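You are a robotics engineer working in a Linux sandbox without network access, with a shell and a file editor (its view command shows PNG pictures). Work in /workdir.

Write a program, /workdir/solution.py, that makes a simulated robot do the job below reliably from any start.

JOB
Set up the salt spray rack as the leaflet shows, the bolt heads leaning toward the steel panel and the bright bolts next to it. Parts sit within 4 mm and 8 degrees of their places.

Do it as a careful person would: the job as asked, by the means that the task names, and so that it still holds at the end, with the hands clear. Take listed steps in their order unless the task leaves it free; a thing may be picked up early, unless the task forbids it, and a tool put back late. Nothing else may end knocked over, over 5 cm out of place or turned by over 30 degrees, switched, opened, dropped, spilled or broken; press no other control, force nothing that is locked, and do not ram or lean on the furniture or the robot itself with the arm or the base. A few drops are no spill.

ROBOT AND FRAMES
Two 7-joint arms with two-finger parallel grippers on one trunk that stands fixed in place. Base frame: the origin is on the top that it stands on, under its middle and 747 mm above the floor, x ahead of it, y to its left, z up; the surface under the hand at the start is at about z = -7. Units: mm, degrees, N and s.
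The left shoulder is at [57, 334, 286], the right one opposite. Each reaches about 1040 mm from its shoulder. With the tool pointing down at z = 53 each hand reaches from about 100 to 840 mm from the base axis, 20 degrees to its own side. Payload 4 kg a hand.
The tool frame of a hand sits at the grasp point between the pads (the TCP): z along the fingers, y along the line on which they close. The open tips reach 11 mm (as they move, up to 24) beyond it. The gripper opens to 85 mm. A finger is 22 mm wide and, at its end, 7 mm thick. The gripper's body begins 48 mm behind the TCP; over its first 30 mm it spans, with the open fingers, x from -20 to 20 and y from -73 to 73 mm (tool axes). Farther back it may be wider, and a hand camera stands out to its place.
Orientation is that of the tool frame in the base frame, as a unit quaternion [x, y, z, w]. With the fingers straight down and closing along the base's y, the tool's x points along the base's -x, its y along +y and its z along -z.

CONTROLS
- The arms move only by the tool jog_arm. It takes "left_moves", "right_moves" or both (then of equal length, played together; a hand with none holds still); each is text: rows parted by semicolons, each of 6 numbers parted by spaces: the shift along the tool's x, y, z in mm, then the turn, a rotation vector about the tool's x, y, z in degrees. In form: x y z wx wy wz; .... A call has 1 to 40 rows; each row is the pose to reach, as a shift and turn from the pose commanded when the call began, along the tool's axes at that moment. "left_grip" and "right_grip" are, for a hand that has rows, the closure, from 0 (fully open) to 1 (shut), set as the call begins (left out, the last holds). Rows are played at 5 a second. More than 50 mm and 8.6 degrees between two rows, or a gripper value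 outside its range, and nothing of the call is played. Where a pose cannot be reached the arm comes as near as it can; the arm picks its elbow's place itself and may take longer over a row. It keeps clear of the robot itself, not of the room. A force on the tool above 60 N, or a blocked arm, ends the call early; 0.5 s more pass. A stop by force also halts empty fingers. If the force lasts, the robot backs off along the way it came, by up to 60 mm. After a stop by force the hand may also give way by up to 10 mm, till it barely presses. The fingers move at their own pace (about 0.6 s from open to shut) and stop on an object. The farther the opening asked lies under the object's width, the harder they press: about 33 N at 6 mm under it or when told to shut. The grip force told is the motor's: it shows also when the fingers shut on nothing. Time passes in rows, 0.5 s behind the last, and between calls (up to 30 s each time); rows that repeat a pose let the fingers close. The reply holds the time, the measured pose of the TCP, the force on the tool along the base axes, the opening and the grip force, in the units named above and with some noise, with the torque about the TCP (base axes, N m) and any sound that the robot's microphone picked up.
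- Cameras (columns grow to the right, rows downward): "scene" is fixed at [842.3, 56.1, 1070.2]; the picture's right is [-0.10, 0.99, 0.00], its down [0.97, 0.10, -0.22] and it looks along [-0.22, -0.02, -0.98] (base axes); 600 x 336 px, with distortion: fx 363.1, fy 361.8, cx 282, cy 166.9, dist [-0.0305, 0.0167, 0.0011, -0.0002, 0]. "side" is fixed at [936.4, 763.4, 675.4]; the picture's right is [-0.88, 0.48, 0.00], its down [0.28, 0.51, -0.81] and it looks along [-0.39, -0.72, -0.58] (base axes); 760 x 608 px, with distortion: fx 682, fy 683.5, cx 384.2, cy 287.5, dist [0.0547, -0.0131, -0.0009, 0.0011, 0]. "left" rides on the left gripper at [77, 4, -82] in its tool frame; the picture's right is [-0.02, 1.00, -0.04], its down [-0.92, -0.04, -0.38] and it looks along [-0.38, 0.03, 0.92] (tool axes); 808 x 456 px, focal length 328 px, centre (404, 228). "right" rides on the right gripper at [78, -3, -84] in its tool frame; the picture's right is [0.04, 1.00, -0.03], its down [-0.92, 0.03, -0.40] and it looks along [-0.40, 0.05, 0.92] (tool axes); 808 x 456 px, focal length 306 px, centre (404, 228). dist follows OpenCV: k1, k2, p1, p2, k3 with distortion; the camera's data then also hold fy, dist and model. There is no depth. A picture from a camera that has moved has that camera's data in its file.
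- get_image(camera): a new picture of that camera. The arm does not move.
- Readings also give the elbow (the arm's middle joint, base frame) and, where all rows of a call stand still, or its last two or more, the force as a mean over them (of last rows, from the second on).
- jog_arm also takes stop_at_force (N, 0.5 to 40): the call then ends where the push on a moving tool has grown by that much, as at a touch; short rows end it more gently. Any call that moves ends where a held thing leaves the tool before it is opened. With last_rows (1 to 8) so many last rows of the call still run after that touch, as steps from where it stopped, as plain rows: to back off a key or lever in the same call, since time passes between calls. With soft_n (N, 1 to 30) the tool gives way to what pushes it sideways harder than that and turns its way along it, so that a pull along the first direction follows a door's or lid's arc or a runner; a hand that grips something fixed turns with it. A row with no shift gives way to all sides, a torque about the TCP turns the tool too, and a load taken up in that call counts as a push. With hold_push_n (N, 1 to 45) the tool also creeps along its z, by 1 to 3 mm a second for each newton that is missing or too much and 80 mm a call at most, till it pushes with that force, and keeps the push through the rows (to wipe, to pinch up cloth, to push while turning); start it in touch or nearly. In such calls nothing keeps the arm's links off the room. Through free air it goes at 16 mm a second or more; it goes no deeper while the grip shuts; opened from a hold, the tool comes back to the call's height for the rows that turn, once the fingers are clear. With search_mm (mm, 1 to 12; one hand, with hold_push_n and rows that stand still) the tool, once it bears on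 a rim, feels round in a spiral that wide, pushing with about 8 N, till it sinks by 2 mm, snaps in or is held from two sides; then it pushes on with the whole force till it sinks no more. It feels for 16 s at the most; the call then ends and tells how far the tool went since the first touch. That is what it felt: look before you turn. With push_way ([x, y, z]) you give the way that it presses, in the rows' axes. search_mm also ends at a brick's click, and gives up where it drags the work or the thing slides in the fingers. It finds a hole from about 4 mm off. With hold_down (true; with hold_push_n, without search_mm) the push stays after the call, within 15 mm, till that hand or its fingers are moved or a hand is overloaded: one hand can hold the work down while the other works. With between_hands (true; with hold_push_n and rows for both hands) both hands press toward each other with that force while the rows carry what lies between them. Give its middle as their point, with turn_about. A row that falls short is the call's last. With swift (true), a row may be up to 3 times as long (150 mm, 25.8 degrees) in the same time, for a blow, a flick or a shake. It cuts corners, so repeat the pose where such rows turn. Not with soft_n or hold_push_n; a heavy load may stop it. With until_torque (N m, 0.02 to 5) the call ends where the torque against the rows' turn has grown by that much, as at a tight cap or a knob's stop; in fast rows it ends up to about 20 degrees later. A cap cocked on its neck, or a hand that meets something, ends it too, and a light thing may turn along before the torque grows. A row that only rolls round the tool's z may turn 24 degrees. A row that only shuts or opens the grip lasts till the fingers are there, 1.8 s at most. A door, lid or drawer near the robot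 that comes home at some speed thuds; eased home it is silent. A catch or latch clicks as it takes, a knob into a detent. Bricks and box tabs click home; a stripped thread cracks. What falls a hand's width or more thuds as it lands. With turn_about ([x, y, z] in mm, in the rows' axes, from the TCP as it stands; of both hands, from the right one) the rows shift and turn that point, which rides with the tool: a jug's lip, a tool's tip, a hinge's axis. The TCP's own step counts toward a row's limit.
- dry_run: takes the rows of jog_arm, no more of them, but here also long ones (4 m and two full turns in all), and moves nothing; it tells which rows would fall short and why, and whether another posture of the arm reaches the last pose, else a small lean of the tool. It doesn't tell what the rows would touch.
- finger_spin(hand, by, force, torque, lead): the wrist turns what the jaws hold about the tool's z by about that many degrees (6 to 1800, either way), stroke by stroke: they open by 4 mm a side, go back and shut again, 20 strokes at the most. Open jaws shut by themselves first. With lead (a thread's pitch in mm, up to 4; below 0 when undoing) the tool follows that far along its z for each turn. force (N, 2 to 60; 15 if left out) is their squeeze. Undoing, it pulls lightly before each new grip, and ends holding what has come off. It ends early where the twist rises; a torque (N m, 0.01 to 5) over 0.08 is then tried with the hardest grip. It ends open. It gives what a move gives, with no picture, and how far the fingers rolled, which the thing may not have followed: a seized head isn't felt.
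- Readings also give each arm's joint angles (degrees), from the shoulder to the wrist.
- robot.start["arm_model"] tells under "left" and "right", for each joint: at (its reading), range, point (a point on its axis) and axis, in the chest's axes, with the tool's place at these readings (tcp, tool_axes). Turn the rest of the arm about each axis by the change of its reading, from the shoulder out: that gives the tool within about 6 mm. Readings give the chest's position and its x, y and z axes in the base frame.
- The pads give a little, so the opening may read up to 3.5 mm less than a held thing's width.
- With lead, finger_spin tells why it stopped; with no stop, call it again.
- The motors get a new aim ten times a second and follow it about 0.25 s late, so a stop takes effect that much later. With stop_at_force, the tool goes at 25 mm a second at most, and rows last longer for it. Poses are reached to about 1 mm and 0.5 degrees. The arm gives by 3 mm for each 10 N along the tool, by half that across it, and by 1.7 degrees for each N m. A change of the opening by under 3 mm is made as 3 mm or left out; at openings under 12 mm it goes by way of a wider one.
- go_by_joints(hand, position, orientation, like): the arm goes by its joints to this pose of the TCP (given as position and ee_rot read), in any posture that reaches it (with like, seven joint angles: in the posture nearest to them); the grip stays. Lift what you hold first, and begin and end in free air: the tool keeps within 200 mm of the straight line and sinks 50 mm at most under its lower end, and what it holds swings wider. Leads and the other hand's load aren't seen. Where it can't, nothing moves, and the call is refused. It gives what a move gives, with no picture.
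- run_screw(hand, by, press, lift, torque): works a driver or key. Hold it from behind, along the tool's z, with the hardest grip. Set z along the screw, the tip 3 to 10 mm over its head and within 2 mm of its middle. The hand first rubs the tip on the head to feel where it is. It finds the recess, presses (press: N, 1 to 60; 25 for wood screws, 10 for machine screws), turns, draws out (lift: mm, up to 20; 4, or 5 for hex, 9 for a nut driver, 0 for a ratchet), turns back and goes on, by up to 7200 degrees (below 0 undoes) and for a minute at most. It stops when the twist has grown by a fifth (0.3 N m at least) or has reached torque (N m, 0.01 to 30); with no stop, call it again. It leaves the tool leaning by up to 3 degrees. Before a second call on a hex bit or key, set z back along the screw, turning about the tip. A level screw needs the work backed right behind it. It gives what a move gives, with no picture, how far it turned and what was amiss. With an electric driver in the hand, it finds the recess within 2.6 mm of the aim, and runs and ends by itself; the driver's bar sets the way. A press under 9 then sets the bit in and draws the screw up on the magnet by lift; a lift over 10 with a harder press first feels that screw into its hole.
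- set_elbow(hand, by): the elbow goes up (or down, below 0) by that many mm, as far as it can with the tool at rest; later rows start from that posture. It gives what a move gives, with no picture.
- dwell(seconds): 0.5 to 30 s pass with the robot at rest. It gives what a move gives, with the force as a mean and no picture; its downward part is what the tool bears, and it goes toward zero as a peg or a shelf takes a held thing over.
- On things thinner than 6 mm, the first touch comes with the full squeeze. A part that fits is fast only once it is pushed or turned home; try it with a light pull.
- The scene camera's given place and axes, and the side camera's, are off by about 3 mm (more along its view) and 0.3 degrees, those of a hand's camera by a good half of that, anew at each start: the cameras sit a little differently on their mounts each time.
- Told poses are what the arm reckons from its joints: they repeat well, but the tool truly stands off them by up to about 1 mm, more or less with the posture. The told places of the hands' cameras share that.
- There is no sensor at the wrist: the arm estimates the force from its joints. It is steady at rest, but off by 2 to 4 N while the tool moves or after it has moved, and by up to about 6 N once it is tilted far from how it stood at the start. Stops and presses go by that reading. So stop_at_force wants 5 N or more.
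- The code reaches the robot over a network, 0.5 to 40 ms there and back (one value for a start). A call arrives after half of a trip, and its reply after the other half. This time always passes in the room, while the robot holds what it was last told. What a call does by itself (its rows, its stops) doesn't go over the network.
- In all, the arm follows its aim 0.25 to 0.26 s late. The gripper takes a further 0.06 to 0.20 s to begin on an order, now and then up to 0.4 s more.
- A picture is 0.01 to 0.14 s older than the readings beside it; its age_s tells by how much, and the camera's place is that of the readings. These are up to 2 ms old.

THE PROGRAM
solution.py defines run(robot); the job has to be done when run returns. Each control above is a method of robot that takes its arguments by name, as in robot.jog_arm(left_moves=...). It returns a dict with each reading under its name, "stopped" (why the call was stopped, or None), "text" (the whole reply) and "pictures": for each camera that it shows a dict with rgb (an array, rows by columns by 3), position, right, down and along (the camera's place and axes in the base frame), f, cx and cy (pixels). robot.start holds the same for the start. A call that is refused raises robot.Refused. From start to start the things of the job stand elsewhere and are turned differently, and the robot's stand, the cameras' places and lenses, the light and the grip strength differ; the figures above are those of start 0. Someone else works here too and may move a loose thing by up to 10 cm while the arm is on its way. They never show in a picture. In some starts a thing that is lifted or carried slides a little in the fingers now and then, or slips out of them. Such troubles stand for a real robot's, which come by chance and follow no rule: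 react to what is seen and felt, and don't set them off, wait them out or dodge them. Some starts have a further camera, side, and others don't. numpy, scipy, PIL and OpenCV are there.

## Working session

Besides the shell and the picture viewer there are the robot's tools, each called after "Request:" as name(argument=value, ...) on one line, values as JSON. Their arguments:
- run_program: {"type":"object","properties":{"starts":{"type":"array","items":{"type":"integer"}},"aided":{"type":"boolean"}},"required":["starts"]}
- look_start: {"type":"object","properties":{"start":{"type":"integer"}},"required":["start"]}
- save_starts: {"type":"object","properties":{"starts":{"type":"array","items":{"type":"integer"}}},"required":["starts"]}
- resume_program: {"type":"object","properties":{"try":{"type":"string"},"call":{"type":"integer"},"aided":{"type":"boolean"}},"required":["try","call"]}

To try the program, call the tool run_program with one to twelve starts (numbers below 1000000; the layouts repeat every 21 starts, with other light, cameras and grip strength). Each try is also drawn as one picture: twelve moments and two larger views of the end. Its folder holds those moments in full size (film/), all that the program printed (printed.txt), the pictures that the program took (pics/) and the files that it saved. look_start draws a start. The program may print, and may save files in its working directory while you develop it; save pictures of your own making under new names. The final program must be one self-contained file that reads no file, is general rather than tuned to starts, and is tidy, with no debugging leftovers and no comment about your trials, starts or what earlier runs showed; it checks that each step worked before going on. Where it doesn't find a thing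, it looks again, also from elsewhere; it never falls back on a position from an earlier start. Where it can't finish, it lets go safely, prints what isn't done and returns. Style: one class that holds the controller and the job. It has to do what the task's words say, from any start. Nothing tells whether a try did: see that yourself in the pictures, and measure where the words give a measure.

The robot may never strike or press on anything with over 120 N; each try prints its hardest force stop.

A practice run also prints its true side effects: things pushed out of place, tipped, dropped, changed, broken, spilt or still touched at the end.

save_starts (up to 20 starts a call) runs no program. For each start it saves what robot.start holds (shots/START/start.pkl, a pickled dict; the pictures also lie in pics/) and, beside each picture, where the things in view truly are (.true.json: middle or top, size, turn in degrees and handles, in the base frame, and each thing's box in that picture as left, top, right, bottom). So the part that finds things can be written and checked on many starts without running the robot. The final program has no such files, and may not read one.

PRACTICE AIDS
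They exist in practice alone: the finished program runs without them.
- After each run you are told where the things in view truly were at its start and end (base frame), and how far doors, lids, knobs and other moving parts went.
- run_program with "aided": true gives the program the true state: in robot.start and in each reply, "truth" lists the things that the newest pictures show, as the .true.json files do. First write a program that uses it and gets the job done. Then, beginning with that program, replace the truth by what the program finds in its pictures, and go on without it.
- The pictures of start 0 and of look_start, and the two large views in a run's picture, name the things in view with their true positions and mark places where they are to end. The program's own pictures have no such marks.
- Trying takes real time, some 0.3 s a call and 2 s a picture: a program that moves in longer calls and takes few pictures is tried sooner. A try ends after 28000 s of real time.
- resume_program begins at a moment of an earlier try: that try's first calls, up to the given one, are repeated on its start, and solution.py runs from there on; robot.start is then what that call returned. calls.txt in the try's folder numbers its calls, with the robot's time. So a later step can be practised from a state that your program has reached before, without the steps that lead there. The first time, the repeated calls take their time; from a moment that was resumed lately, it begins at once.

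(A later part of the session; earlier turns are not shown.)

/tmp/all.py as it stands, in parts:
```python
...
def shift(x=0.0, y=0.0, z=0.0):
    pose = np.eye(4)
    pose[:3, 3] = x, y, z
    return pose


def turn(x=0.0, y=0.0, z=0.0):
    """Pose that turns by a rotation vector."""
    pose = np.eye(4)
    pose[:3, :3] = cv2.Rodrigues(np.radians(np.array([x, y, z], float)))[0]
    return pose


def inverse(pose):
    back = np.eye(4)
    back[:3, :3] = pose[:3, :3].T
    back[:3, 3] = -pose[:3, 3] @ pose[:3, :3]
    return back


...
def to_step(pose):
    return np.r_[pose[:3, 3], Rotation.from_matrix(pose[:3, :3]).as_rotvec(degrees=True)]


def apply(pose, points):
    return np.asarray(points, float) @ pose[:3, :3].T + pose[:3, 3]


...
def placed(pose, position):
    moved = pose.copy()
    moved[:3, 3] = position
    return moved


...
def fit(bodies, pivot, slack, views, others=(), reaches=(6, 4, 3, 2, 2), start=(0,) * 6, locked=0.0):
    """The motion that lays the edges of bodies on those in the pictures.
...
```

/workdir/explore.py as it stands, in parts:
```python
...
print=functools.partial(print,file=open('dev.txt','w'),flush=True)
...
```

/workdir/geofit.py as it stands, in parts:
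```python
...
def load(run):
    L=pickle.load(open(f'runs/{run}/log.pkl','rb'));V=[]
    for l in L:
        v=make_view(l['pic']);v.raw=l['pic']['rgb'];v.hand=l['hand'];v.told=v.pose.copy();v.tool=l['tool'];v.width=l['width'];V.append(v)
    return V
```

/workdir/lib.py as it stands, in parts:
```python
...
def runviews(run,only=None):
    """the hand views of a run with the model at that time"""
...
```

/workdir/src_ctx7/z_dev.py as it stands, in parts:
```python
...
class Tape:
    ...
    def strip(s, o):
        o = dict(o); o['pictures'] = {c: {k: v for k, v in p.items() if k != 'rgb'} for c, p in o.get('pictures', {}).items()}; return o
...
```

```bash
cd /workdir && cat lib.py resume.py src/z_dev.py; ls runs | tail -30; ls runs/027_start87
```

```text
import pickle,json,os,sys,glob,time
os.environ.setdefault('OMP_NUM_THREADS','1')
_s=''.join(open(_f).read() for _f in sorted(glob.glob('/workdir/src/[a-y]_*.py')));open('/tmp/all.py','w').write(_s);exec(compile(_s,'/tmp/all.py','exec'))
from mont import mont
import tr
np.set_printoptions(suppress=True,precision=2,linewidth=200)
def log(*a): print(*a)
def draw(view,items,box=None,k=3,others=(),pad=12):
    im=np.ascontiguousarray(getattr(view,'raw',view.rgb)[...,::-1]).astype(np.uint8)
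    if box is None:
        P=np.vstack([project(view,apply(p,s.corners)) for s,p in items]);box=np.r_[np.maximum(P.min(0)-pad,0),np.minimum(P.max(0)+pad,im.shape[1::-1])].astype(int)
    if isinstance(box,int): box=(0,0,im.shape[1],im.shape[0])
    x0,y0,x1,y1=box
    if x1-x0<5 or y1-y0<5: return np.zeros((5,5,3),np.uint8)
    if k>20: k=k/max(x1-x0,y1-y0)
    im=cv2.resize(im[y0:y1,x0:x1],None,fx=k,fy=k,interpolation=cv2.INTER_CUBIC)
    if items:
      for u in project(view,visible_edges(view,items,others)[0]):
        cv2.circle(im,tuple((((u-[x0,y0]+.5)*k-.5)*16).astype(int).tolist()),16,(255,0,255),-1,cv2.LINE_AA,4)
    return im
def truekit(st):
    T=tr.truth(st);o,ex,ey,L=tr.frame(T);s=L/430;a=np.degrees(np.arctan2(ex[1],ex[0]))
    return shift(o[0],o[1],o[2]-47*s)@turn(z=a)@shift(x=5*s),s
REPLAY=True
exec(compile(open('/workdir/src/z_dev.py').read(),'z_dev','exec'))
class End(Exception): pass
class Replay:
    """feeds the recorded replies of a run"""
    class Refused(Exception): pass
    def __init__(s,run,upto=10**9):
        s.dir=glob.glob(f'/workdir/runs/{run}')[0];s.tape=pickle.load(open(s.dir+'/tape.pkl','rb'));s.count=0;s.extra=None;s.upto=upto;s.files=sorted(glob.glob(s.dir+'/pics/*.png'),key=lambda f:int(os.path.basename(f).split('_')[0]))[len(s.tape[0][2]['pictures']):];s.file=dict(zip([i for i,t in enumerate(s.tape) if i and t[2] and t[2]['pictures']],s.files));s.start=s.reply(0);s.number=int(s.dir.split('start')[-1].split('_')[0])
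    def reply(s,n):
        o=dict(s.tape[n][2]);o['pictures']={c:dict(p,rgb=cv2.imread(s.file[n] if n else f'{s.dir}/pics/000_{c}.png')[...,::-1]) for c,p in o['pictures'].items()};return o
    def __getattr__(s,name):
        def call(**k):
            s.count+=1
            if s.count>=min(len(s.tape),s.upto+1) or s.tape[s.count][0]!=name: raise End(f'{s.count} {name}')
            return s.reply(s.count)
        return call
def runviews(run,only=None):
    """the hand views of a run with the model at that time"""
    r=Replay(run);out=[];K=None
    for d in pickle.load(open(r.dir+'/views.pkl','rb')):
        if only is not None and not (only(d) if callable(only) else d['number'] in only): continue
        p=r.reply(d['number'])['pictures'][d['camera']];v=make_view(p);v.raw=p['rgb'];vars(v).update(d);v.clear=cv2.imdecode(d['clear'],0)
        if K is None or K[0]!=v.scale: K=v.scale,part_kinds(v.scale),[finish(x,v.scale) for x in (ground_shape(),base_shape(),holders_shape())]
        v.kinds=K[1];v.base=d.get('base',np.eye(4));v.anchors=[(x,v.kit@m) for x,m in zip(K[2],(np.eye(4),v.base,np.eye(4)))];v.bodies=v.anchors+[(K[1][n].shape,p) for n,p,s in v.parts];out.append(v)
    return out
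def drawhits(v,items,others=(),size=500,pad=12):
    P=np.vstack([project(v,apply(p,s.corners)) for s,p in items]);x0,y0,x1,y1=box=np.r_[np.maximum(P.min(0)-pad,0),np.minimum(P.max(0)+pad,v.clear.shape[::-1])].astype(int)
    im=draw(v,[],box,size);k=size/max(x1-x0,y1-y0)
    pts,d=visible_edges(v,items,others);_,o,s=edge_offsets(v,pts,d,2)
    for u,ok in zip(project(v,pts),(s>0)&(abs(o)<1)):
        cv2.circle(im,tuple((((u-[x0,y0]+.5)*k-.5)*16).astype(int).tolist()),24,(0,200,0) if ok else (255,0,255),-1,cv2.LINE_AA,4)
    return im

def builder(run,v):
    """a builder that knows what was known at a view"""
    b=RackBuilder(Replay(run));b.base_on_kit=v.base;b.place_kit(v.kit,v.scale);b.kinds=v.kinds
    b.parts=[Record(kind=b.kinds[n],pose=p,seat=s,failures=[],mouth_known=False) for n,p,s in v.parts];return b

def at_state(run,n=None):
    """a builder at a checkpoint, with today's kinds"""
    r=Replay(run);b=RackBuilder(r);N=sorted(int(f.split('state')[-1][:-4]) for f in glob.glob(r.dir+'/state*.pkl'))
    if n is None: return N
    n=min(N,key=lambda m:abs(m-n))
    S=pickle.load(open(f'{r.dir}/state{n}.pkl','rb'));vars(b).update(S);b.place_kit(b.kit,b.scale);b.kinds=part_kinds(b.scale)
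    for t in r.tape[:n+1]: b.state.update(t[2] or {})
    for p in b.parts: p.kind=b.kinds[p.kind.name];p.failures=[]
    return b
# resume.py RUN CALL [tails]: dev build that goes on from a checkpoint
import sys,glob,pickle,base64,zlib,subprocess
d=glob.glob(f'runs/{sys.argv[1]}*')[0];n=int(sys.argv[2]);S=pickle.load(open(f'{d}/state{n}.pkl','rb'));T=pickle.load(open(d+'/tape.pkl','rb'));st={}
for t in T[:n+1]: st.update(t[2] or {})
st={k:v for k,v in st.items() if k not in('pictures','truth')}
D={k:S[k] for k in ('aim','aim_checks','true_to_told','fixed_cameras','brackets','mounts','greys','kit','scale','keep_out','base_on_kit') if k in S};D['state']=st
D['parts']=[dict(kind=p.kind.name,pose=p.pose,seat=p.seat,mouth_known=p.mouth_known,failures=[]) for p in S['parts']]
open('x_resume.py','w').write(f'''

def main(robot):
    import base64, zlib
    D = pickle.loads(zlib.decompress(base64.b64decode({base64.b64encode(zlib.compress(pickle.dumps(D)))!r})))
    robot.start = {{**D['state'], **robot.start}}
    b = RackBuilder(robot); vars(b).update(D); b.place_kit(b.kit, b.scale); b.kinds = part_kinds(b.scale)
    b.parts = [Record(**{{**p, 'kind': b.kinds[p['kind']]}}) for p in b.parts]
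    go_on(b)
def go_on(b):
    b.work()
    for hand in HANDS: b.park(hand)
    print('undone', b.undone())
''')
subprocess.run(['python3','build.py','x_resume.py',*sys.argv[3:]])


import pickle, time, traceback
np.set_printoptions(suppress=True, precision=2, linewidth=220)
_out = open('dev.txt', 'w') if not globals().get('REPLAY') else None
def log(*a):
    print(*[round(float(x), 3) if isinstance(x, (float, np.floating)) else x for x in a], file=_out, flush=True)
def logmove(s, hand, rows, miss, options):
    st = s.state; arm = posture(hand, s.reading(hand))
    way = unit(arm.wrist - shoulder(hand)); up = unit(Z - way * way[2]); e = np.array(st[hand + '_elbow']) - shoulder(hand)
    sw = SIDE[hand] * np.degrees(np.arctan2(e @ np.cross(up, way), e @ up))
    q = st[hand + '_joint angles']
    log('      #%d %s n%d' % (s.robot.count, hand[0], len(rows)), 'd', rows[-1][:3].round(1), 'miss', miss.round(1), 'F', st[hand + '_ft_force'], 'w', st[hand + '_grip_width'],
        'j6 %d/%d j7 %d/%d sw %d sp %d' % (q[5], arm.bend, q[6], arm.roll, sw, arm.span), {k: v for k, v in options.items() if 'moves' not in k and 'grip' not in k and k != 'push_way'} or '',
        'STOP ' + str(st['stopped']) if st['stopped'] else '', 'SHORT' if not st['stopped'] and (length(miss[:3]) > 4 or length(miss[3:]) > 2) else '', s.robot.extra or '')
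_views = []
def logview(s, view, found):
    log('      look', view.camera[0], view.number, found.step[:3].round(1), found.hits, found.counts)
    _views.append(dict(number=view.number, camera=view.camera, pose=view.pose, carrier=view.carrier, clear=cv2.imencode('.png', view.clear)[1], grey=view.grey, kit=s.kit, base=s.base_on_kit, scale=s.scale,
        parts=[(p.kind.name, p.pose, p.seat) for p in s.parts if not (s.load and s.load.part is p)], load=s.load and (s.load.part.kind.name, s.held_pose())))
def checkpoint(s):
    if not globals().get('REPLAY'): pickle.dump({k: v for k, v in vars(s).items() if k not in ('robot', 'state')}, open('state%d.pkl' % s.robot.count, 'wb'))
class Tape:
    def __init__(s, robot):
        s.r = robot; s.start = robot.start; s.Refused = robot.Refused; s.count = 0; s.extra = None; s.tape = [('start', {}, s.strip(robot.start))]; s.spent = 0
    def strip(s, o):
        o = dict(o); o['pictures'] = {c: {k: v for k, v in p.items() if k != 'rgb'} for c, p in o.get('pictures', {}).items()}; return o
    def __getattr__(s, name):
        def call(**k):
            t = time.time(); s.count += 1
            try: o = getattr(s.r, name)(**k)
            except s.Refused as e:
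                log('REFUSED', name, e); s.tape.append((name, k, None)); raise
            s.spent += time.time() - t
            s.extra = {a: b for a, b in o.items() if a not in s.start and 'allow' not in a and a != 'truth'}
            s.tape.append((name, k, s.strip(o))); return o
        return call
def run(robot):
    tape = Tape(robot); t = time.time()
    try: main(tape)
    except Exception:
        log(traceback.format_exc()); print(traceback.format_exc()[-600:])
    finally:
        log('calls', tape.count, 'real', time.time() - t, 'in robot', tape.spent)
        pickle.dump(tape.tape, open('tape.pkl', 'wb')); pickle.dump(_views, open('views.pkl', 'wb'))
020_start43
020_start44
020_start45
021_start56
021_start60
021_start63
021_start73
021_start75
021_start82
022_start102
022_start104
022_start84
022_start89
022_start90
022_start95
024_start8
024_start95
025_start107
025_start115
025_start117
025_start118
025_start134
025_start200
026_start200
027_start120
027_start124
027_start200
027_start85
027_start87
027_start91
calls.txt
dev.txt
film
film.png
pics
printed.txt
solution.py
state144.pkl
state206.pkl
state25.pkl
state277.pkl
state335.pkl
state392.pkl
state44.pkl
state458.pkl
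state539.pkl
state62.pkl
state620.pkl
state695.pkl
state728.pkl
state77.pkl
tape.pkl
views.pkl
```

```bash
cd /workdir && cat > t60.py <<'E'
import glob,re,collections
R=collections.defaultdict(list)
for f in sorted(glob.glob('runs/*/dev.txt')):
    if int(f[5:8])<12: continue
    cur=None
    for l in open(f):
        if l.startswith('=='):
            cur=[f[5:-8],' '.join(l.split('(')[0].split()[1:])];name=re.match(r'== ([a-z ]+) ',l).group(1);R[name].append(cur)
        elif cur is not None and l.strip().startswith(('down','SEARCHED','placed')):
            w=l.split();cur.append(w[0][0]+w[1][:5]+('(stop)' if w[0]=='down' and w[3]=='20' else ''))
for n in ('plate','bar','tube','funnel'):
    L=[c for c in R[n] if len(c)>2 and '(stop)' not in c[2]]
    print(n,len(L),'first-try heights',sorted(round(float(c[2][1:]),1) for c in L if c[2][0]=='d')[-25:])
    for c in L:
        if len(c)>4: print('   ',c)
E
python3 t60.py | cut -c1-220
```

```text
plate 103 first-try heights [0.3, 0.3, 0.3, 0.3, 0.4, 0.4, 0.5, 0.5, 0.5, 0.7, 0.7, 0.7, 0.7, 0.8, 0.8, 1.8, 2.4, 12.0, 12.0, 12.0, 12.5, 12.9, 23.1, 23.5, 25.4]
    ['015_start4', 'plate 1 24', 'd12.49', 'd-0.12', 'p-0.08']
    ['016_start48', 'plate -1 42', 'd12.04', 'd12.35', 'S-0.14', 'p0.226']
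    ['016_start51', 'plate 1 24', 'd11.99', 'd-0.13', 'p-0.18']
    ['018_start62', 'plate -1 64', 'd12.88', 'd12.25', 'S6.149', 'd0.326', 'p0.346']
    ['020_start42', 'plate 1 46', 'd11.99', 'd0.079', 'p0.31']
bar 109 first-try heights [0.9, 0.9, 0.9, 0.9, 0.9, 1.0, 1.1, 1.2, 1.8, 4.6, 5.5, 10.0, 10.1, 10.6, 10.7, 11.1, 11.3, 11.6, 14.5, 14.7, 15.7, 18.8, 18.8, 19.2, 21.6]
    ['015_start9', 'bar -1 60', 'd1.819', 'p2.922', 'd-0.03', 'p1.862']
    ['018_start62', 'bar 1 134', 'd15.67', 'd0.055', 'p0.277']
    ['022_start89', 'bar -1 59', 'd10.56', 'd0.035', 'p0.352']
    ['026_start200', 'bar 1 80', 'd9.983', 'd8.755', 'S9.088', 'd8.749', 'S8.405', 'd8.843', 'S9.277', 'd0.937(stop)', 'p1.127']
    ['027_start87', 'bar -1 77', 'd10.09', 'd10.48', 'S5.478', 'd11.25', 'S10.87', 'd20.27', 'd6.842(stop)', 'p6.559']
    ['027_start87', 'bar -1 144', 'd10.65', 'd15.02', 'S8.884', 'd19.34', 'd20.05', 'd3.317(stop)', 'p3.001']
    ['027_start87', 'bar -1 206', 'd14.54', 'd17.74', 'S12.58', 'd16.06', 'S10.09', 'd19.34', 'd2.446(stop)', 'p2.718']
    ['027_start87', 'bar -1 277', 'd18.83', 'd19.07', 'd19.26', 'd19.04', 'd0.273(stop)', 'p0.067']
    ['027_start87', 'bar -1 335', 'd18.83', 'd18.54', 'd18.14', 'S-0.47', 'p2.61', 'd19.12', 'd3.188(stop)', 'p3.518']
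    ['027_start87', 'bar -1 392', 'd19.20', 'd11.72', 'S9.498', 'd10.41', 'S8.565', 'd11.62', 'S6.374']
    ['027_start87', 'bar -1 458', 'd11.11', 'd16.21', 'S5.634', 'd5.227', 'S4.47', 'd11.21', 'S5.172']
    ['027_start87', 'bar -1 539', 'd11.55', 'd10.95', 'S5.041', 'd5.92', 'S5.083', 'd16.29', 'S6.043']
    ['027_start87', 'bar -1 620', 'd21.56', 'd10.77', 'S10.21', 'd11.41', 'S6.962', 'd7.359', 'S5.6', 'd1.429(stop)', 'p1.695']
    ['027_start87', 'bar -1 728', 'd4.604', 'd9.239', 'S6.521', 'd10.54', 'S5.641', 'd10.33', 'S4.624']
tube 83 first-try heights [0.6, 0.6, 0.7, 0.7, 0.7, 0.7, 0.8, 0.8, 0.8, 0.9, 1.0, 1.3, 11.6, 11.8, 11.9, 11.9, 11.9, 12.6, 12.6, 12.9, 12.9, 13.0, 13.8, 13.9, 14.1]
    ['013_start3', 'tube 1 307', 'd11.63', 'd0.631', 'p0.545']
    ['015_start9', 'tube 1 393', 'd12.87', 'd13.49', 'S-0.10', 'p0.334']
    ['015_start9', 'tube 1 446', 'd12.59', 'd13.22', 'S0.419', 'p0.404']
    ['015_start9', 'tube 1 592', 'd13.84', 'd13.73', 'S0.235', 'p0.271']
    ['015_start9', 'tube 1 634', 'd12.57', 'd13.37', 'S-0.22', 'p0.46']
    ['015_start9', 'tube 1 677', 'd12.92', 'd13.25', 'S-0.04', 'p1.373']
    ['015_start9', 'tube 1 720', 'd13.04', 'd13.23', 'S0.546', 'p1.696']
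    ['015_start9', 'tube 1 762', 'd13.88', 'd13.63', 'S0.834', 'p1.157']
    ['015_start9', 'tube 1 816', 'd14.07', 'd13.49', 'S0.306', 'p1.123']
    ['018_start55', 'tube -1 312', 'd11.87', 'd0.635', 'p0.621']
    ['021_start56', 'tube -1 273', 'd11.82', 'd0.875', 'p0.668']
    ['021_start60', 'tube 1 347', 'd11.94', 'd11.78', 'S-0.50', 'p-0.11']
    ['021_start73', 'tube 1 243', 'd11.87', 'd0.024', 'p0.193']
funnel 73 first-try heights [0.2, 0.3, 0.3, 0.3, 0.3, 0.3, 0.3, 0.3, 0.4, 0.4, 0.4, 0.4, 0.4, 0.4, 0.5, 0.5, 0.5, 0.5, 0.5, 0.5, 0.5, 0.5, 0.6, 0.6, 0.8]
    ['018_start55', 'funnel 1 349', 'd0.753', 'p1.792', 'd0.149', 'p0.035']
```

```bash
cd /workdir && sed -n 1,223p src/d_vision.py | grep -n "def \|\"\"\"" | head -70; sed -n '/^def fit(/,/^def /p' src/d_vision.py; cat runs/027_start87/printed.txt | cut -c1-600 | head -30
```

```text
5:def gradients(image):
6:    """An image's slopes along its columns and rows, and the slope under which it's all grain."""
11:def tint(rgb):
12:    """Redness, blueness and lightness on a log scale."""
17:def make_view(picture):
18:    """A picture as a pinhole camera; share is how much of a shape's outline can be expected to show."""
36:def project(view, points):
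41:def sample(image, pixels):
42:    """Values of an image at any array of pixel places; zero outside it."""
49:def silhouette(view, bodies, grow=0):
50:    """Mask of the pixels that bodies cover."""
64:def visible_edges(view, bodies, others=()):
65:    """Edge points of bodies, and their directions, that nothing hides in a view."""
79:def edge_offsets(view, points, directions, reach):
80:    """For each model edge point: its normal in the picture and how far along it the picture's edge lies."""
98:def edge_pulls(view, points, directions, reach):
99:    """For each edge point: pixels that it moves for each mm, pixels that it is off, and its weight."""
106:def levers(points, rates, pivot):
107:    """Pixels that each edge point moves for a shift along, and a turn about, the axes of a pivot."""
112:def robust_step(rows, offsets, weights, slack, gone, softness, locked=0.0):
113:    """Least squares step that discounts outliers and is drawn back by the way gone so far."""
123:def fit(bodies, pivot, slack, views, others=(), reaches=(6, 4, 3, 2, 2), start=(0,) * 6, locked=0.0):
124:    """The motion that lays the edges of bodies on those in the pictures.
127:    """
148:def fit_slide(bodies, view, others):
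149:    """Fits bodies that may have slid over the table, starting ever farther off till they match."""
150:    def merit(found):
164:def fit_mount(mount, width, views):
165:    """Where a camera truly sits on its hand, from the open pads in its pictures."""
173:def adjust(kit, scale, mounts, views, reaches):
174:    """Fits the kit's pose and size, the cameras' mounts and the arms' small errors to all pictures at once."""
204:def find_mat(views):
205:    """The kit's rough pose, from the green mat around the grey base."""
def fit(bodies, pivot, slack, views, others=(), reaches=(6, 4, 3, 2, 2), start=(0,) * 6, locked=0.0):
    """The motion that lays the edges of bodies on those in the pictures.

    In the pivot's axes: slack is the doubt, start the first guess and locked a way that they shouldn't go.
    """
    gone = to_pose(start)
    for count, reach in enumerate(reaches):
        here = pivot @ gone
        if count % 2 == 0:
            carried = [(shape, here @ inverse(pivot) @ pose) for shape, pose in bodies]
            edges, back = [visible_edges(view, carried, others) for view in views], inverse(here)
        parts = []
        for view, (points, directions) in zip(views, edges):
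            points = apply(here @ back, points)
            rates, offsets, weights = edge_pulls(view, points, directions @ (here @ back)[:3, :3].T, reach)
            parts.append((levers(points, rates, here), offsets, weights))
        step = robust_step(*map(np.concatenate, zip(*parts)), slack, to_step(gone), reach / 2, locked)
        gone = gone @ to_pose(step)
    hits = np.array([np.sum((w > 0) & (np.abs(o - r @ step) < 1.0)) for r, o, w in parts])
    counts = np.array([view.share * len(points) for view, (points, _) in zip(views, edges)])
    motion = pivot @ gone @ inverse(pivot)
    return Record(motion=motion, pose=motion @ bodies[0][1], step=to_step(gone), hits=hits, counts=counts,
                  match=hits.sum() / (counts.sum() + 5))


def fit_slide(bodies, view, others):
Not in the rack: bar, bar, black bolt, black bolt, black bolt, bright bolt, bright bolt, bright bolt, panel, tube, tube, funnel, funnel
```

```bash
cd /workdir && cat > t61.py <<'E'
from lib import *
import re
from multiprocessing import Pool
def cases():
  for f in sorted(glob.glob('runs/*/dev.txt')):
    if int(f[5:8])<16: continue
    cur=None
    for l in open(f):
        if l.startswith('== bar'): cur=[];grips=[]
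        elif l.startswith('=='): cur=None
        elif cur is not None:
            w=l.split()
            if w[0]=='look': cur.append(int(w[2]))
            if w[0]=='down':
                if w[3]!='20': yield f[5:-8],cur[-1],float(w[1])
                cur=None
def one(c):
    run,n,h=c
    try: v=runviews(run,[n])[0]
    except Exception as e: return None
    K=v.kinds;held=(K['bar'].shape,v.load[1]);out=[]
    pl=[(s[1],p) for nm,p,s in v.parts if nm=='plate']
    bars=[(K[nm].shape,p) for nm,p,s in v.parts if nm=='bar']
    B=v.kit@v.base
    for s,p in sorted(pl,key=lambda a:a[0]):
        f=fit([(K['plate'].shape,p)],placed(B,apply(p,80*Z)),(2,2,.5,.1,.1,.1),[v],v.anchors+[held]+bars,(5,3,2,2))
        out.append((inverse(B)@f.pose)[1,3]-85*s*v.scale); out.append(f.step[1]);out.append(f.hits[0])
    hy=(inverse(B)@v.load[1])[1,3]
    return run,n,h,np.round(out,1),round(hy,2),round(hy-(out[0]+out[3])/2,2)
with Pool(4) as P: R=[r for r in P.map(one,list(cases())) if r]
for r in sorted(R,key=lambda r:r[-1]):
    if r[0]!='027_start87' or r[1]<100: print(*r)
E
nproc; python3 t61.py | awk 'NR<=12 || $3>3 {print} {a[NR]=$0} END{print NR; for(i=NR-11;i<=NR;i++)print a[i]}'
```

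```text
2
0











Traceback (most recent call last):
  File "/workdir/t61.py", line 30, in <module>
    with Pool(4) as P: R=[r for r in P.map(one,list(cases())) if r]
                                               ~~~~^^^^^^^^^
  File "/workdir/t61.py", line 13, in cases
    if w[0]=='look': cur.append(int(w[2]))
       ~^^^
IndexError: list index out of range
```

```bash
cd /workdir && sed -i 's/w=l.split()$/w=l.split() or [""]/; s/Pool(4)/Pool(2)/' t61.py && python3 t61.py | awk 'NR<=12 || $3>3 {print} {a[NR]=$0} END{print NR; for(i=NR-11;i<=NR;i++)print a[i]}'
```

```text
018_start62 126 -0.625 [  0.3  -0.5 151.    0.9   0.5  36. ] -1.31 -1.88
018_start65 73 0.203 [  0.1  -0.1 115.    1.5   0.9  10. ] -0.49 -1.27
027_start87 91 10.092 [  0.7   0.2   7.    0.4   0.3 118. ] -0.36 -0.91
016_start47 73 0.208 [ -0.2  -0.6 108.    1.2   1.   11. ] -0.33 -0.81
027_start200 74 0.702 [-0.7 -0.2 72.   1.4  1.2  9. ] -0.46 -0.81
021_start63 75 0.266 [  0.1  -0.3 124.   -0.3  -0.7  14. ] -0.85 -0.78
022_start90 73 0.367 [ -0.1  -0.8 112.   -0.4  -0.2  12. ] -0.9 -0.62
017_start36 101 -0.032 [  0.4   0.4   3.    0.2   0.1 110. ] -0.23 -0.55
016_start46 117 0.5 [-0.2 -0.7 82.  -0.1 -0.4  8. ] -0.67 -0.52
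027_start124 93 -0.067 [ 0.7  0.4 12.   0.3  0.1 86. ] 0.0 -0.47
017_start12 106 0.48 [  0.2  -0.    8.    0.1   0.1 110. ] -0.3 -0.45
018_start58 92 0.546 [-0.3 -0.6 12.   0.1  0.1 82. ] -0.53 -0.44
018_start62 155 15.675 [ -0.   -0.7 117.    0.2  -0.2  96. ] 0.09 0.01
020_start42 163 14.745 [-0.5 -0.5 92.  -0.1 -0.8 17. ] -0.14 0.15
026_start200 95 9.983 [ 0.  -0.4  9.  -0.3 -0.3 86. ] 0.12 0.23
017_start11 112 11.309 [ 0.4  0.4 49.  -0.1 -0.6 10. ] 0.42 0.29
022_start89 73 10.565 [-0.2 -0.3 90.  -0.  -0.1 10. ] 1.01 1.12
84
016_start51 105 0.858 [-0.8 -0.6 63.  -0.9 -0.9 16. ] -0.25 0.59
020_start42 141 -0.614 [  0.3   0.3  60.   -0.6  -1.3 164. ] 0.46 0.59
021_start75 92 0.511 [-0.5 -0.6  8.   0.3 -0.  97. ] 0.51 0.59
022_start102 73 0.463 [ -0.4  -0.8 102.   -0.3  -0.4   8. ] 0.24 0.61
017_start11 90 -0.193 [ -0.2  -0.3 148.   -0.2  -0.7  12. ] 0.41 0.62
027_start85 93 0.18 [-0.4 -0.7 86.  -0.3 -0.5 10. ] 0.3 0.65
022_start104 73 -0.166 [ 0.  -0.1 80.   0.1 -0.1 15. ] 0.78 0.71
020_start41 93 -0.184 [-0.2 -0.  67.  -0.6 -0.7  4. ] 0.38 0.77
021_start73 72 0.061 [ -0.6  -0.5 112.   -0.4  -0.2  17. ] 0.31 0.79
020_start44 122 0.649 [ -0.3  -0.2 110.    0.1  -0.1  14. ] 0.68 0.82
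020_start45 96 0.4 [ -0.2  -0.7 102.   -0.6  -0.6  16. ] 0.52 0.92
022_start89 73 10.565 [-0.2 -0.3 90.  -0.  -0.1 10. ] 1.01 1.12[ WARN:0@3.450] global loadsave.cpp:275 findDecoder imread_('/workdir/runs/019_start54/pics/000_right.png'): can't open/read file: check file path/integrity
```

```bash
cd /workdir && cat > t62.py <<'E'
from lib import *
V=runviews('027_start87',lambda d:d['number']>88)
print(len(V))
last=None
for v in V:
    K=v.kinds;held=[(K['bar'].shape,v.load[1])] if v.load else []
    out=[]
    for nm,p,s in v.parts:
        if nm!='plate' or s[1]!=-1: continue
        best=None
        for t,x in ((0,0),(4,55),(8,55),(12,55),(-4,-55),(-8,-55)):
            st=p@shift(x=x*v.scale)@turn(y=t)@shift(x=-x*v.scale)
            f=fit([(K['plate'].shape,st)],placed(st,apply(st,44*Z)),(3,1,3,1,4,1),[v],v.anchors+held,(7,5,3,2,2))
            if t==0: f0=f
            if best is None or f.match>best.match: best=f
        if best.counts[0]>60: print(v.number,v.camera[0],to_step(inverse(p)@best.pose).round(1),round(best.match,2),best.counts,'| from seat',round(f0.match,2),to_step(inverse(p)@f0.pose)[[2,4]].round(1),to_step(v.base)[[0,1,5]].round(1))
E
python3 t62.py | awk 'NR<16 || NR%6==0'
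```

```text
(no output)
```

```bash
cd /workdir && free -g | head -2; sed -i "s/lambda d:d\['number'\]>88/lambda d:88<d['number']<150 or d['number']>740/" t62.py; python3 t62.py
```

```text
               total        used        free      shared  buff/cache   available
Mem:               3           0           3           0           0           3
42
98 r [-0.4 -0.   0.   0.2  0.3 -0.1] 0.76 [216.] | from seat 0.74 [-0.2  0.2] [0. 0. 0.]
103 r [-0.1  0.5 -0.6  0.4  0.1 -0.2] 0.67 [216.] | from seat 0.67 [-0.6  0.1] [0. 0. 0.]
106 r [-0.7  0.5 -0.3  0.5  0.5 -0.1] 0.71 [200.] | from seat 0.71 [-0.3  0.5] [0. 0. 0.]
113 r [-0.2  0.8 -1.7  0.4 -0.3 -0.2] 0.73 [216.] | from seat 0.73 [-1.7 -0.3] [0. 0. 0.]
116 r [-0.1  0.8 -1.   0.7 -0.5 -0.3] 0.78 [206.] | from seat 0.78 [-1.2 -0.5] [0. 0. 0.]
123 r [-0.4  0.8 -0.9  0.3 -0.  -0.2] 0.69 [216.] | from seat 0.69 [-0.9 -0. ] [0. 0. 0.]
126 r [-0.2  0.7 -0.5  0.3 -0.2 -0.2] 0.75 [215.] | from seat 0.74 [-0.8 -0.2] [0. 0. 0.]
129 r [-0.1  0.7 -1.1  0.1 -0.1 -0.2] 0.71 [203.] | from seat 0.7 [-1.6 -0.1] [0. 0. 0.]
746 l [ 8.1 -0.3  4.9  0.4 -7.3  0.2] 0.7 [115.] | from seat 0.7 [ 4.9 -7.3] [14.1 -3.4  4.4]
747 r [10.9 -0.3  6.6  0.1 -8.   0.3] 0.7 [216.] | from seat 0.69 [ 6.3 -8. ] [14.1 -3.4  4.4]
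749 l [ 6.3 -1.1  4.8 -0.1 -6.   0.2] 0.67 [108.] | from seat 0.67 [ 4.8 -6. ] [14.1 -3.4  4.4]
750 r [11.  -0.3  6.3 -0.1 -7.9  0.3] 0.67 [198.] | from seat 0.67 [ 6.3 -7.9] [14.1 -3.4  4.4]
752 l [ 2.9 -0.1  2.6 -0.7 -3.1  0.2] 0.62 [114.] | from seat 0.62 [ 2.6 -3.1] [14.1 -3.4  4.4]
753 r [11.1 -0.2  6.3  0.  -7.9  0.3] 0.68 [203.] | from seat 0.68 [ 6.3 -7.9] [14.1 -3.4  4.4]
759 l [ 9.5  0.   5.  -0.2 -7.4  1.1] 0.76 [120.] | from seat 0.76 [ 5.  -7.4] [14.1 -3.4  4.4]
760 r [ 7.6  0.1  6.1 -0.  -7.7 -0.3] 0.69 [211.] | from seat 0.69 [ 6.1 -7.7] [12.  -4.1  6. ]
762 l [ 9.2 -0.6  4.6 -0.1 -8.6 -0.4] 0.66 [128.] | from seat 0.66 [ 4.6 -8.6] [12.  -4.1  6. ]
763 r [ 7.6  0.1  6.3  0.1 -7.6 -0.3] 0.66 [195.] | from seat 0.65 [ 5.8 -7.5] [12.  -4.1  6. ]
765 l [ 6.8 -0.6  5.5 -0.2 -8.5 -0.4] 0.7 [115.] | from seat 0.69 [ 5.1 -8.4] [12.  -4.1  6. ]
766 r [ 7.8  0.2  6.5  0.1 -7.8 -0.4] 0.7 [201.] | from seat 0.67 [ 6.  -7.7] [12.  -4.1  6. ]
772 l [10.5  0.4  3.8  0.2 -9.1  1.6] 0.71 [126.] | from seat 0.71 [ 3.8 -9.1] [12.  -4.1  6. ]
773 r [ 5.4  0.1  5.6 -0.1 -7.6 -0.1] 0.68 [212.] | from seat 0.68 [ 5.6 -7.6] [ 9.  -4.5  7.9]
775 l [ 3.9 -1.1  6.3 -0.3 -6.8 -0. ] 0.72 [115.] | from seat 0.4 [ 4.6 -5.7] [ 9.  -4.5  7.9]
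776 r [ 5.3  0.4  6.5  0.5 -7.7 -0.1] 0.62 [199.] | from seat 0.6 [ 5.6 -7.7] [ 9.  -4.5  7.9]
786 l [ 1.8  0.5  2.2  0.7 -2.  -0.7] 0.5 [178.] | from seat 0.5 [ 2.2 -2. ] [ 6.8 -5.   8.6]
```

```bash
cd /workdir && sed -i "s/ or s\[1\]!=-1//; s/print(v.number,/print(s[1],v.number,/; s/lambda d:88<d\['number'\]<150 or d\['number'\]>740/lambda d:88<d['number']<107 or d['number']>88 and d['camera']=='right' and d['number']%4==0/" t62.py; python3 t62.py | cut -c1-120 | sort -s -k1,1n | awk '{print}' | head -70
```

```text
-1 98 r [-0.4 -0.   0.   0.2  0.3 -0.1] 0.76 [216.] | from seat 0.74 [-0.2  0.2] [0. 0. 0.]
-1 103 r [-0.1  0.5 -0.6  0.4  0.1 -0.2] 0.67 [216.] | from seat 0.67 [-0.6  0.1] [0. 0. 0.]
-1 106 r [-0.7  0.5 -0.3  0.5  0.5 -0.1] 0.71 [200.] | from seat 0.71 [-0.3  0.5] [0. 0. 0.]
-1 116 r [-0.1  0.8 -1.   0.7 -0.5 -0.3] 0.78 [206.] | from seat 0.78 [-1.2 -0.5] [0. 0. 0.]
-1 180 r [ 5.4  0.9  6.7  1.1 -7.3 -0.4] 0.56 [203.] | from seat 0.56 [ 4.7 -7.5] [0. 0. 0.]
-1 192 r [ 6.1  0.3  5.6  0.5 -7.8 -0.5] 0.57 [195.] | from seat 0.5 [-0.4 -5.6] [0. 0. 0.]
-1 240 r [ 5.5  0.2  6.2  0.3 -7.8 -0.1] 0.72 [209.] | from seat 0.7 [ 5.5 -7.6] [0. 0. 0.]
-1 252 r [ 5.5  0.4  6.   0.6 -7.8 -0.1] 0.68 [199.] | from seat 0.67 [ 5.1 -7.6] [0. 0. 0.]
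-1 300 r [ 4.9  0.8  5.8  0.4 -7.7 -0.1] 0.78 [234.] | from seat 0.77 [ 5.7 -7.7] [0. 0. 0.]
-1 312 r [ 4.9  0.7  5.6  0.2 -7.7 -0.1] 0.77 [214.] | from seat 0.76 [ 5.4 -7.6] [0. 0. 0.]
-1 428 r [-0.1 -0.5  6.4  0.1  1.1  2.3] 0.53 [197.] | from seat 0.53 [6.4 1.1] [ 1.4  1.  -0.4]
-1 476 r [ 7.9  0.1  6.1 -0.  -7.8 -0.1] 0.68 [201.] | from seat 0.68 [ 6.1 -7.8] [ 1.2 -2.7  0.1]
-1 488 r [ 8.   0.4  6.5  0.4 -7.8 -0.1] 0.67 [203.] | from seat 0.66 [ 6.2 -7.8] [ 1.2 -2.7  0.1]
-1 508 r [ 4.9  0.5  6.3  0.2 -7.6  0.4] 0.59 [199.] | from seat 0.21 [-1.2 -2.2] [ 3.7 -3.8  1. ]
-1 560 r [ 8.2  0.3  5.8 -0.  -7.8  0.1] 0.67 [210.] | from seat 0.67 [ 5.8 -7.8] [-0.  -4.2  2.6]
-1 576 r [ 8.3  0.1  5.6 -0.2 -7.7 -0.1] 0.67 [198.] | from seat 0.67 [ 5.6 -7.7] [-0.  -4.2  2.6]
-1 640 r [ 5.8  0.3  5.9  0.3 -7.8 -0.4] 0.67 [210.] | from seat 0.67 [ 5.9 -7.8] [ 6.4 -3.8  4.2]
-1 656 r [ 6.6  0.2  5.9  0.2 -7.7  0. ] 0.68 [207.] | from seat 0.68 [ 5.9 -7.7] [ 6.4 -3.8  4.2]
-1 760 r [ 7.6  0.1  6.1 -0.  -7.7 -0.3] 0.69 [211.] | from seat 0.69 [ 6.1 -7.7] [12.  -4.1  6. ]
-1 776 r [ 5.3  0.4  6.5  0.5 -7.7 -0.1] 0.62 [199.] | from seat 0.6 [ 5.6 -7.7] [ 9.  -4.5  7.9]
1 89 l [ 0.2  0.4 -0.8  0.1 -0.5 -0. ] 0.86 [137.] | from seat 0.86 [-0.8 -0.5] [0. 0. 0.]
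1 91 l [ 0.4  0.3 -1.1  0.  -0.5 -0. ] 0.86 [128.] | from seat 0.86 [-1.1 -0.5] [0. 0. 0.]
1 97 l [ 2.   0.5 11.1 -0.6 -3.3  1.6] 0.73 [167.] | from seat 0.73 [11.1 -3.3] [0. 0. 0.]
1 98 r [-5.2 -0.1  4.6 -0.1  7.3 -0.4] 0.28 [180.] | from seat 0.21 [6.4 3.9] [0. 0. 0.]
1 102 l [ 4.9  0.1  5.6 -0.3 -7.1  0.5] 0.75 [131.] | from seat 0.49 [ 4.6 -6.5] [0. 0. 0.]
1 103 r [  3.3  -0.1   1.6   0.5 -11.7  -0. ] 0.13 [173.] | from seat 0.1 [ 1.2 -1.6] [0. 0. 0.]
1 105 l [ 4.9  0.2  6.1 -0.2 -7.3  0.5] 0.73 [137.] | from seat 0.43 [ 4.  -5.3] [0. 0. 0.]
1 106 r [-5.3 -0.   5.1  0.   4.9 -0.1] 0.18 [187.] | from seat 0.1 [-1.6  1.7] [0. 0. 0.]
1 116 r [-12.    0.2   3.1  -0.2   7.9   0.1] 0.25 [183.] | from seat 0.25 [3.1 7.9] [0. 0. 0.]
1 180 r [-9.1 -0.2  8.2 -0.4 -5.8  0. ] 0.23 [183.] | from seat 0.21 [-2.2  6.1] [0. 0. 0.]
1 192 r [-2.1 -0.2  4.7  0.2  8.6 -0.1] 0.17 [166.] | from seat 0.12 [-0.  -3.5] [0. 0. 0.]
1 240 r [ 0.8 -0.5  6.5 -0.2 -3.2 -0.1] 0.31 [157.] | from seat 0.29 [-2.5 -2.7] [0. 0. 0.]
1 252 r [-10.7   0.1   5.6   0.4  19.1  -0.1] 0.21 [191.] | from seat 0.12 [3.7 2.5] [0. 0. 0.]
1 300 r [ 5.9  0.6  6.6  0.2 -7.9 -0.4] 0.54 [192.] | from seat 0.37 [-0.2 -7.7] [0. 0. 0.]
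1 312 r [ 5.4  0.3  6.4  0.1 -7.6  0.6] 0.48 [158.] | from seat 0.33 [ 0.3 -5.5] [0. 0. 0.]
1 428 r [ 3.5 -0.1  1.8  0.2 -2.4 -0.4] 0.22 [155.] | from seat 0.19 [ 0.9 -2. ] [ 1.4  1.  -0.4]
1 476 r [ 0.4  0.2  0.   0.4 -0.7 -0.1] 0.3 [154.] | from seat 0.29 [-0.2 -1. ] [ 1.2 -2.7  0.1]
1 488 r [ 2.3 -0.1  5.3 -0.1 -5.8 -0.2] 0.31 [158.] | from seat 0.31 [-0.4 -4.9] [ 1.2 -2.7  0.1]
1 508 r [-0.8 -1.2  2.   0.4  4.4 -0.7] 0.36 [177.] | from seat 0.35 [0.1 1.3] [ 3.7 -3.8  1. ]
1 520 r [-3.2 -0.1  1.2  0.3 -1.8  1.1] 0.81 [119.] | from seat 0.65 [-0.9 -1.6] [ 3.7 -3.8  1. ]
1 560 r [ 0.   0.2 -0.7 -0.3 -1.6 -0.2] 0.43 [150.] | from seat 0.43 [-0.7 -1.6] [-0.  -4.2  2.6]
1 576 r [-5.2 -0.   8.4 -0.5  9.2 -0. ] 0.23 [202.] | from seat 0.21 [ 0.2 11.2] [-0.  -4.2  2.6]
1 640 r [-0.2  0.5 -0.3  0.5 -0.4  0.3] 0.39 [150.] | from seat 0.37 [-0.7 -0.5] [ 6.4 -3.8  4.2]
1 656 r [ 0.2  0.2 -0.3  0.3  0.2  0.4] 0.37 [174.] | from seat 0.36 [-0.7  0.2] [ 6.4 -3.8  4.2]
1 684 r [-4.5  0.3  2.5  0.7  6.4 -0.5] 0.76 [138.] | from seat 0.76 [2.5 6.4] [ 8.9 -3.9  4.9]
1 760 r [-0.   0.8  0.   0.6 -0.6  0.2] 0.41 [191.] | from seat 0.4 [-0.3 -0.7] [12.  -4.1  6. ]
1 776 r [-3.3 -0.3  8.1 -0.2 -6.8 -0.1] 0.18 [175.] | from seat 0.14 [1.2 5.2] [ 9.  -4.5  7.9]
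27
```

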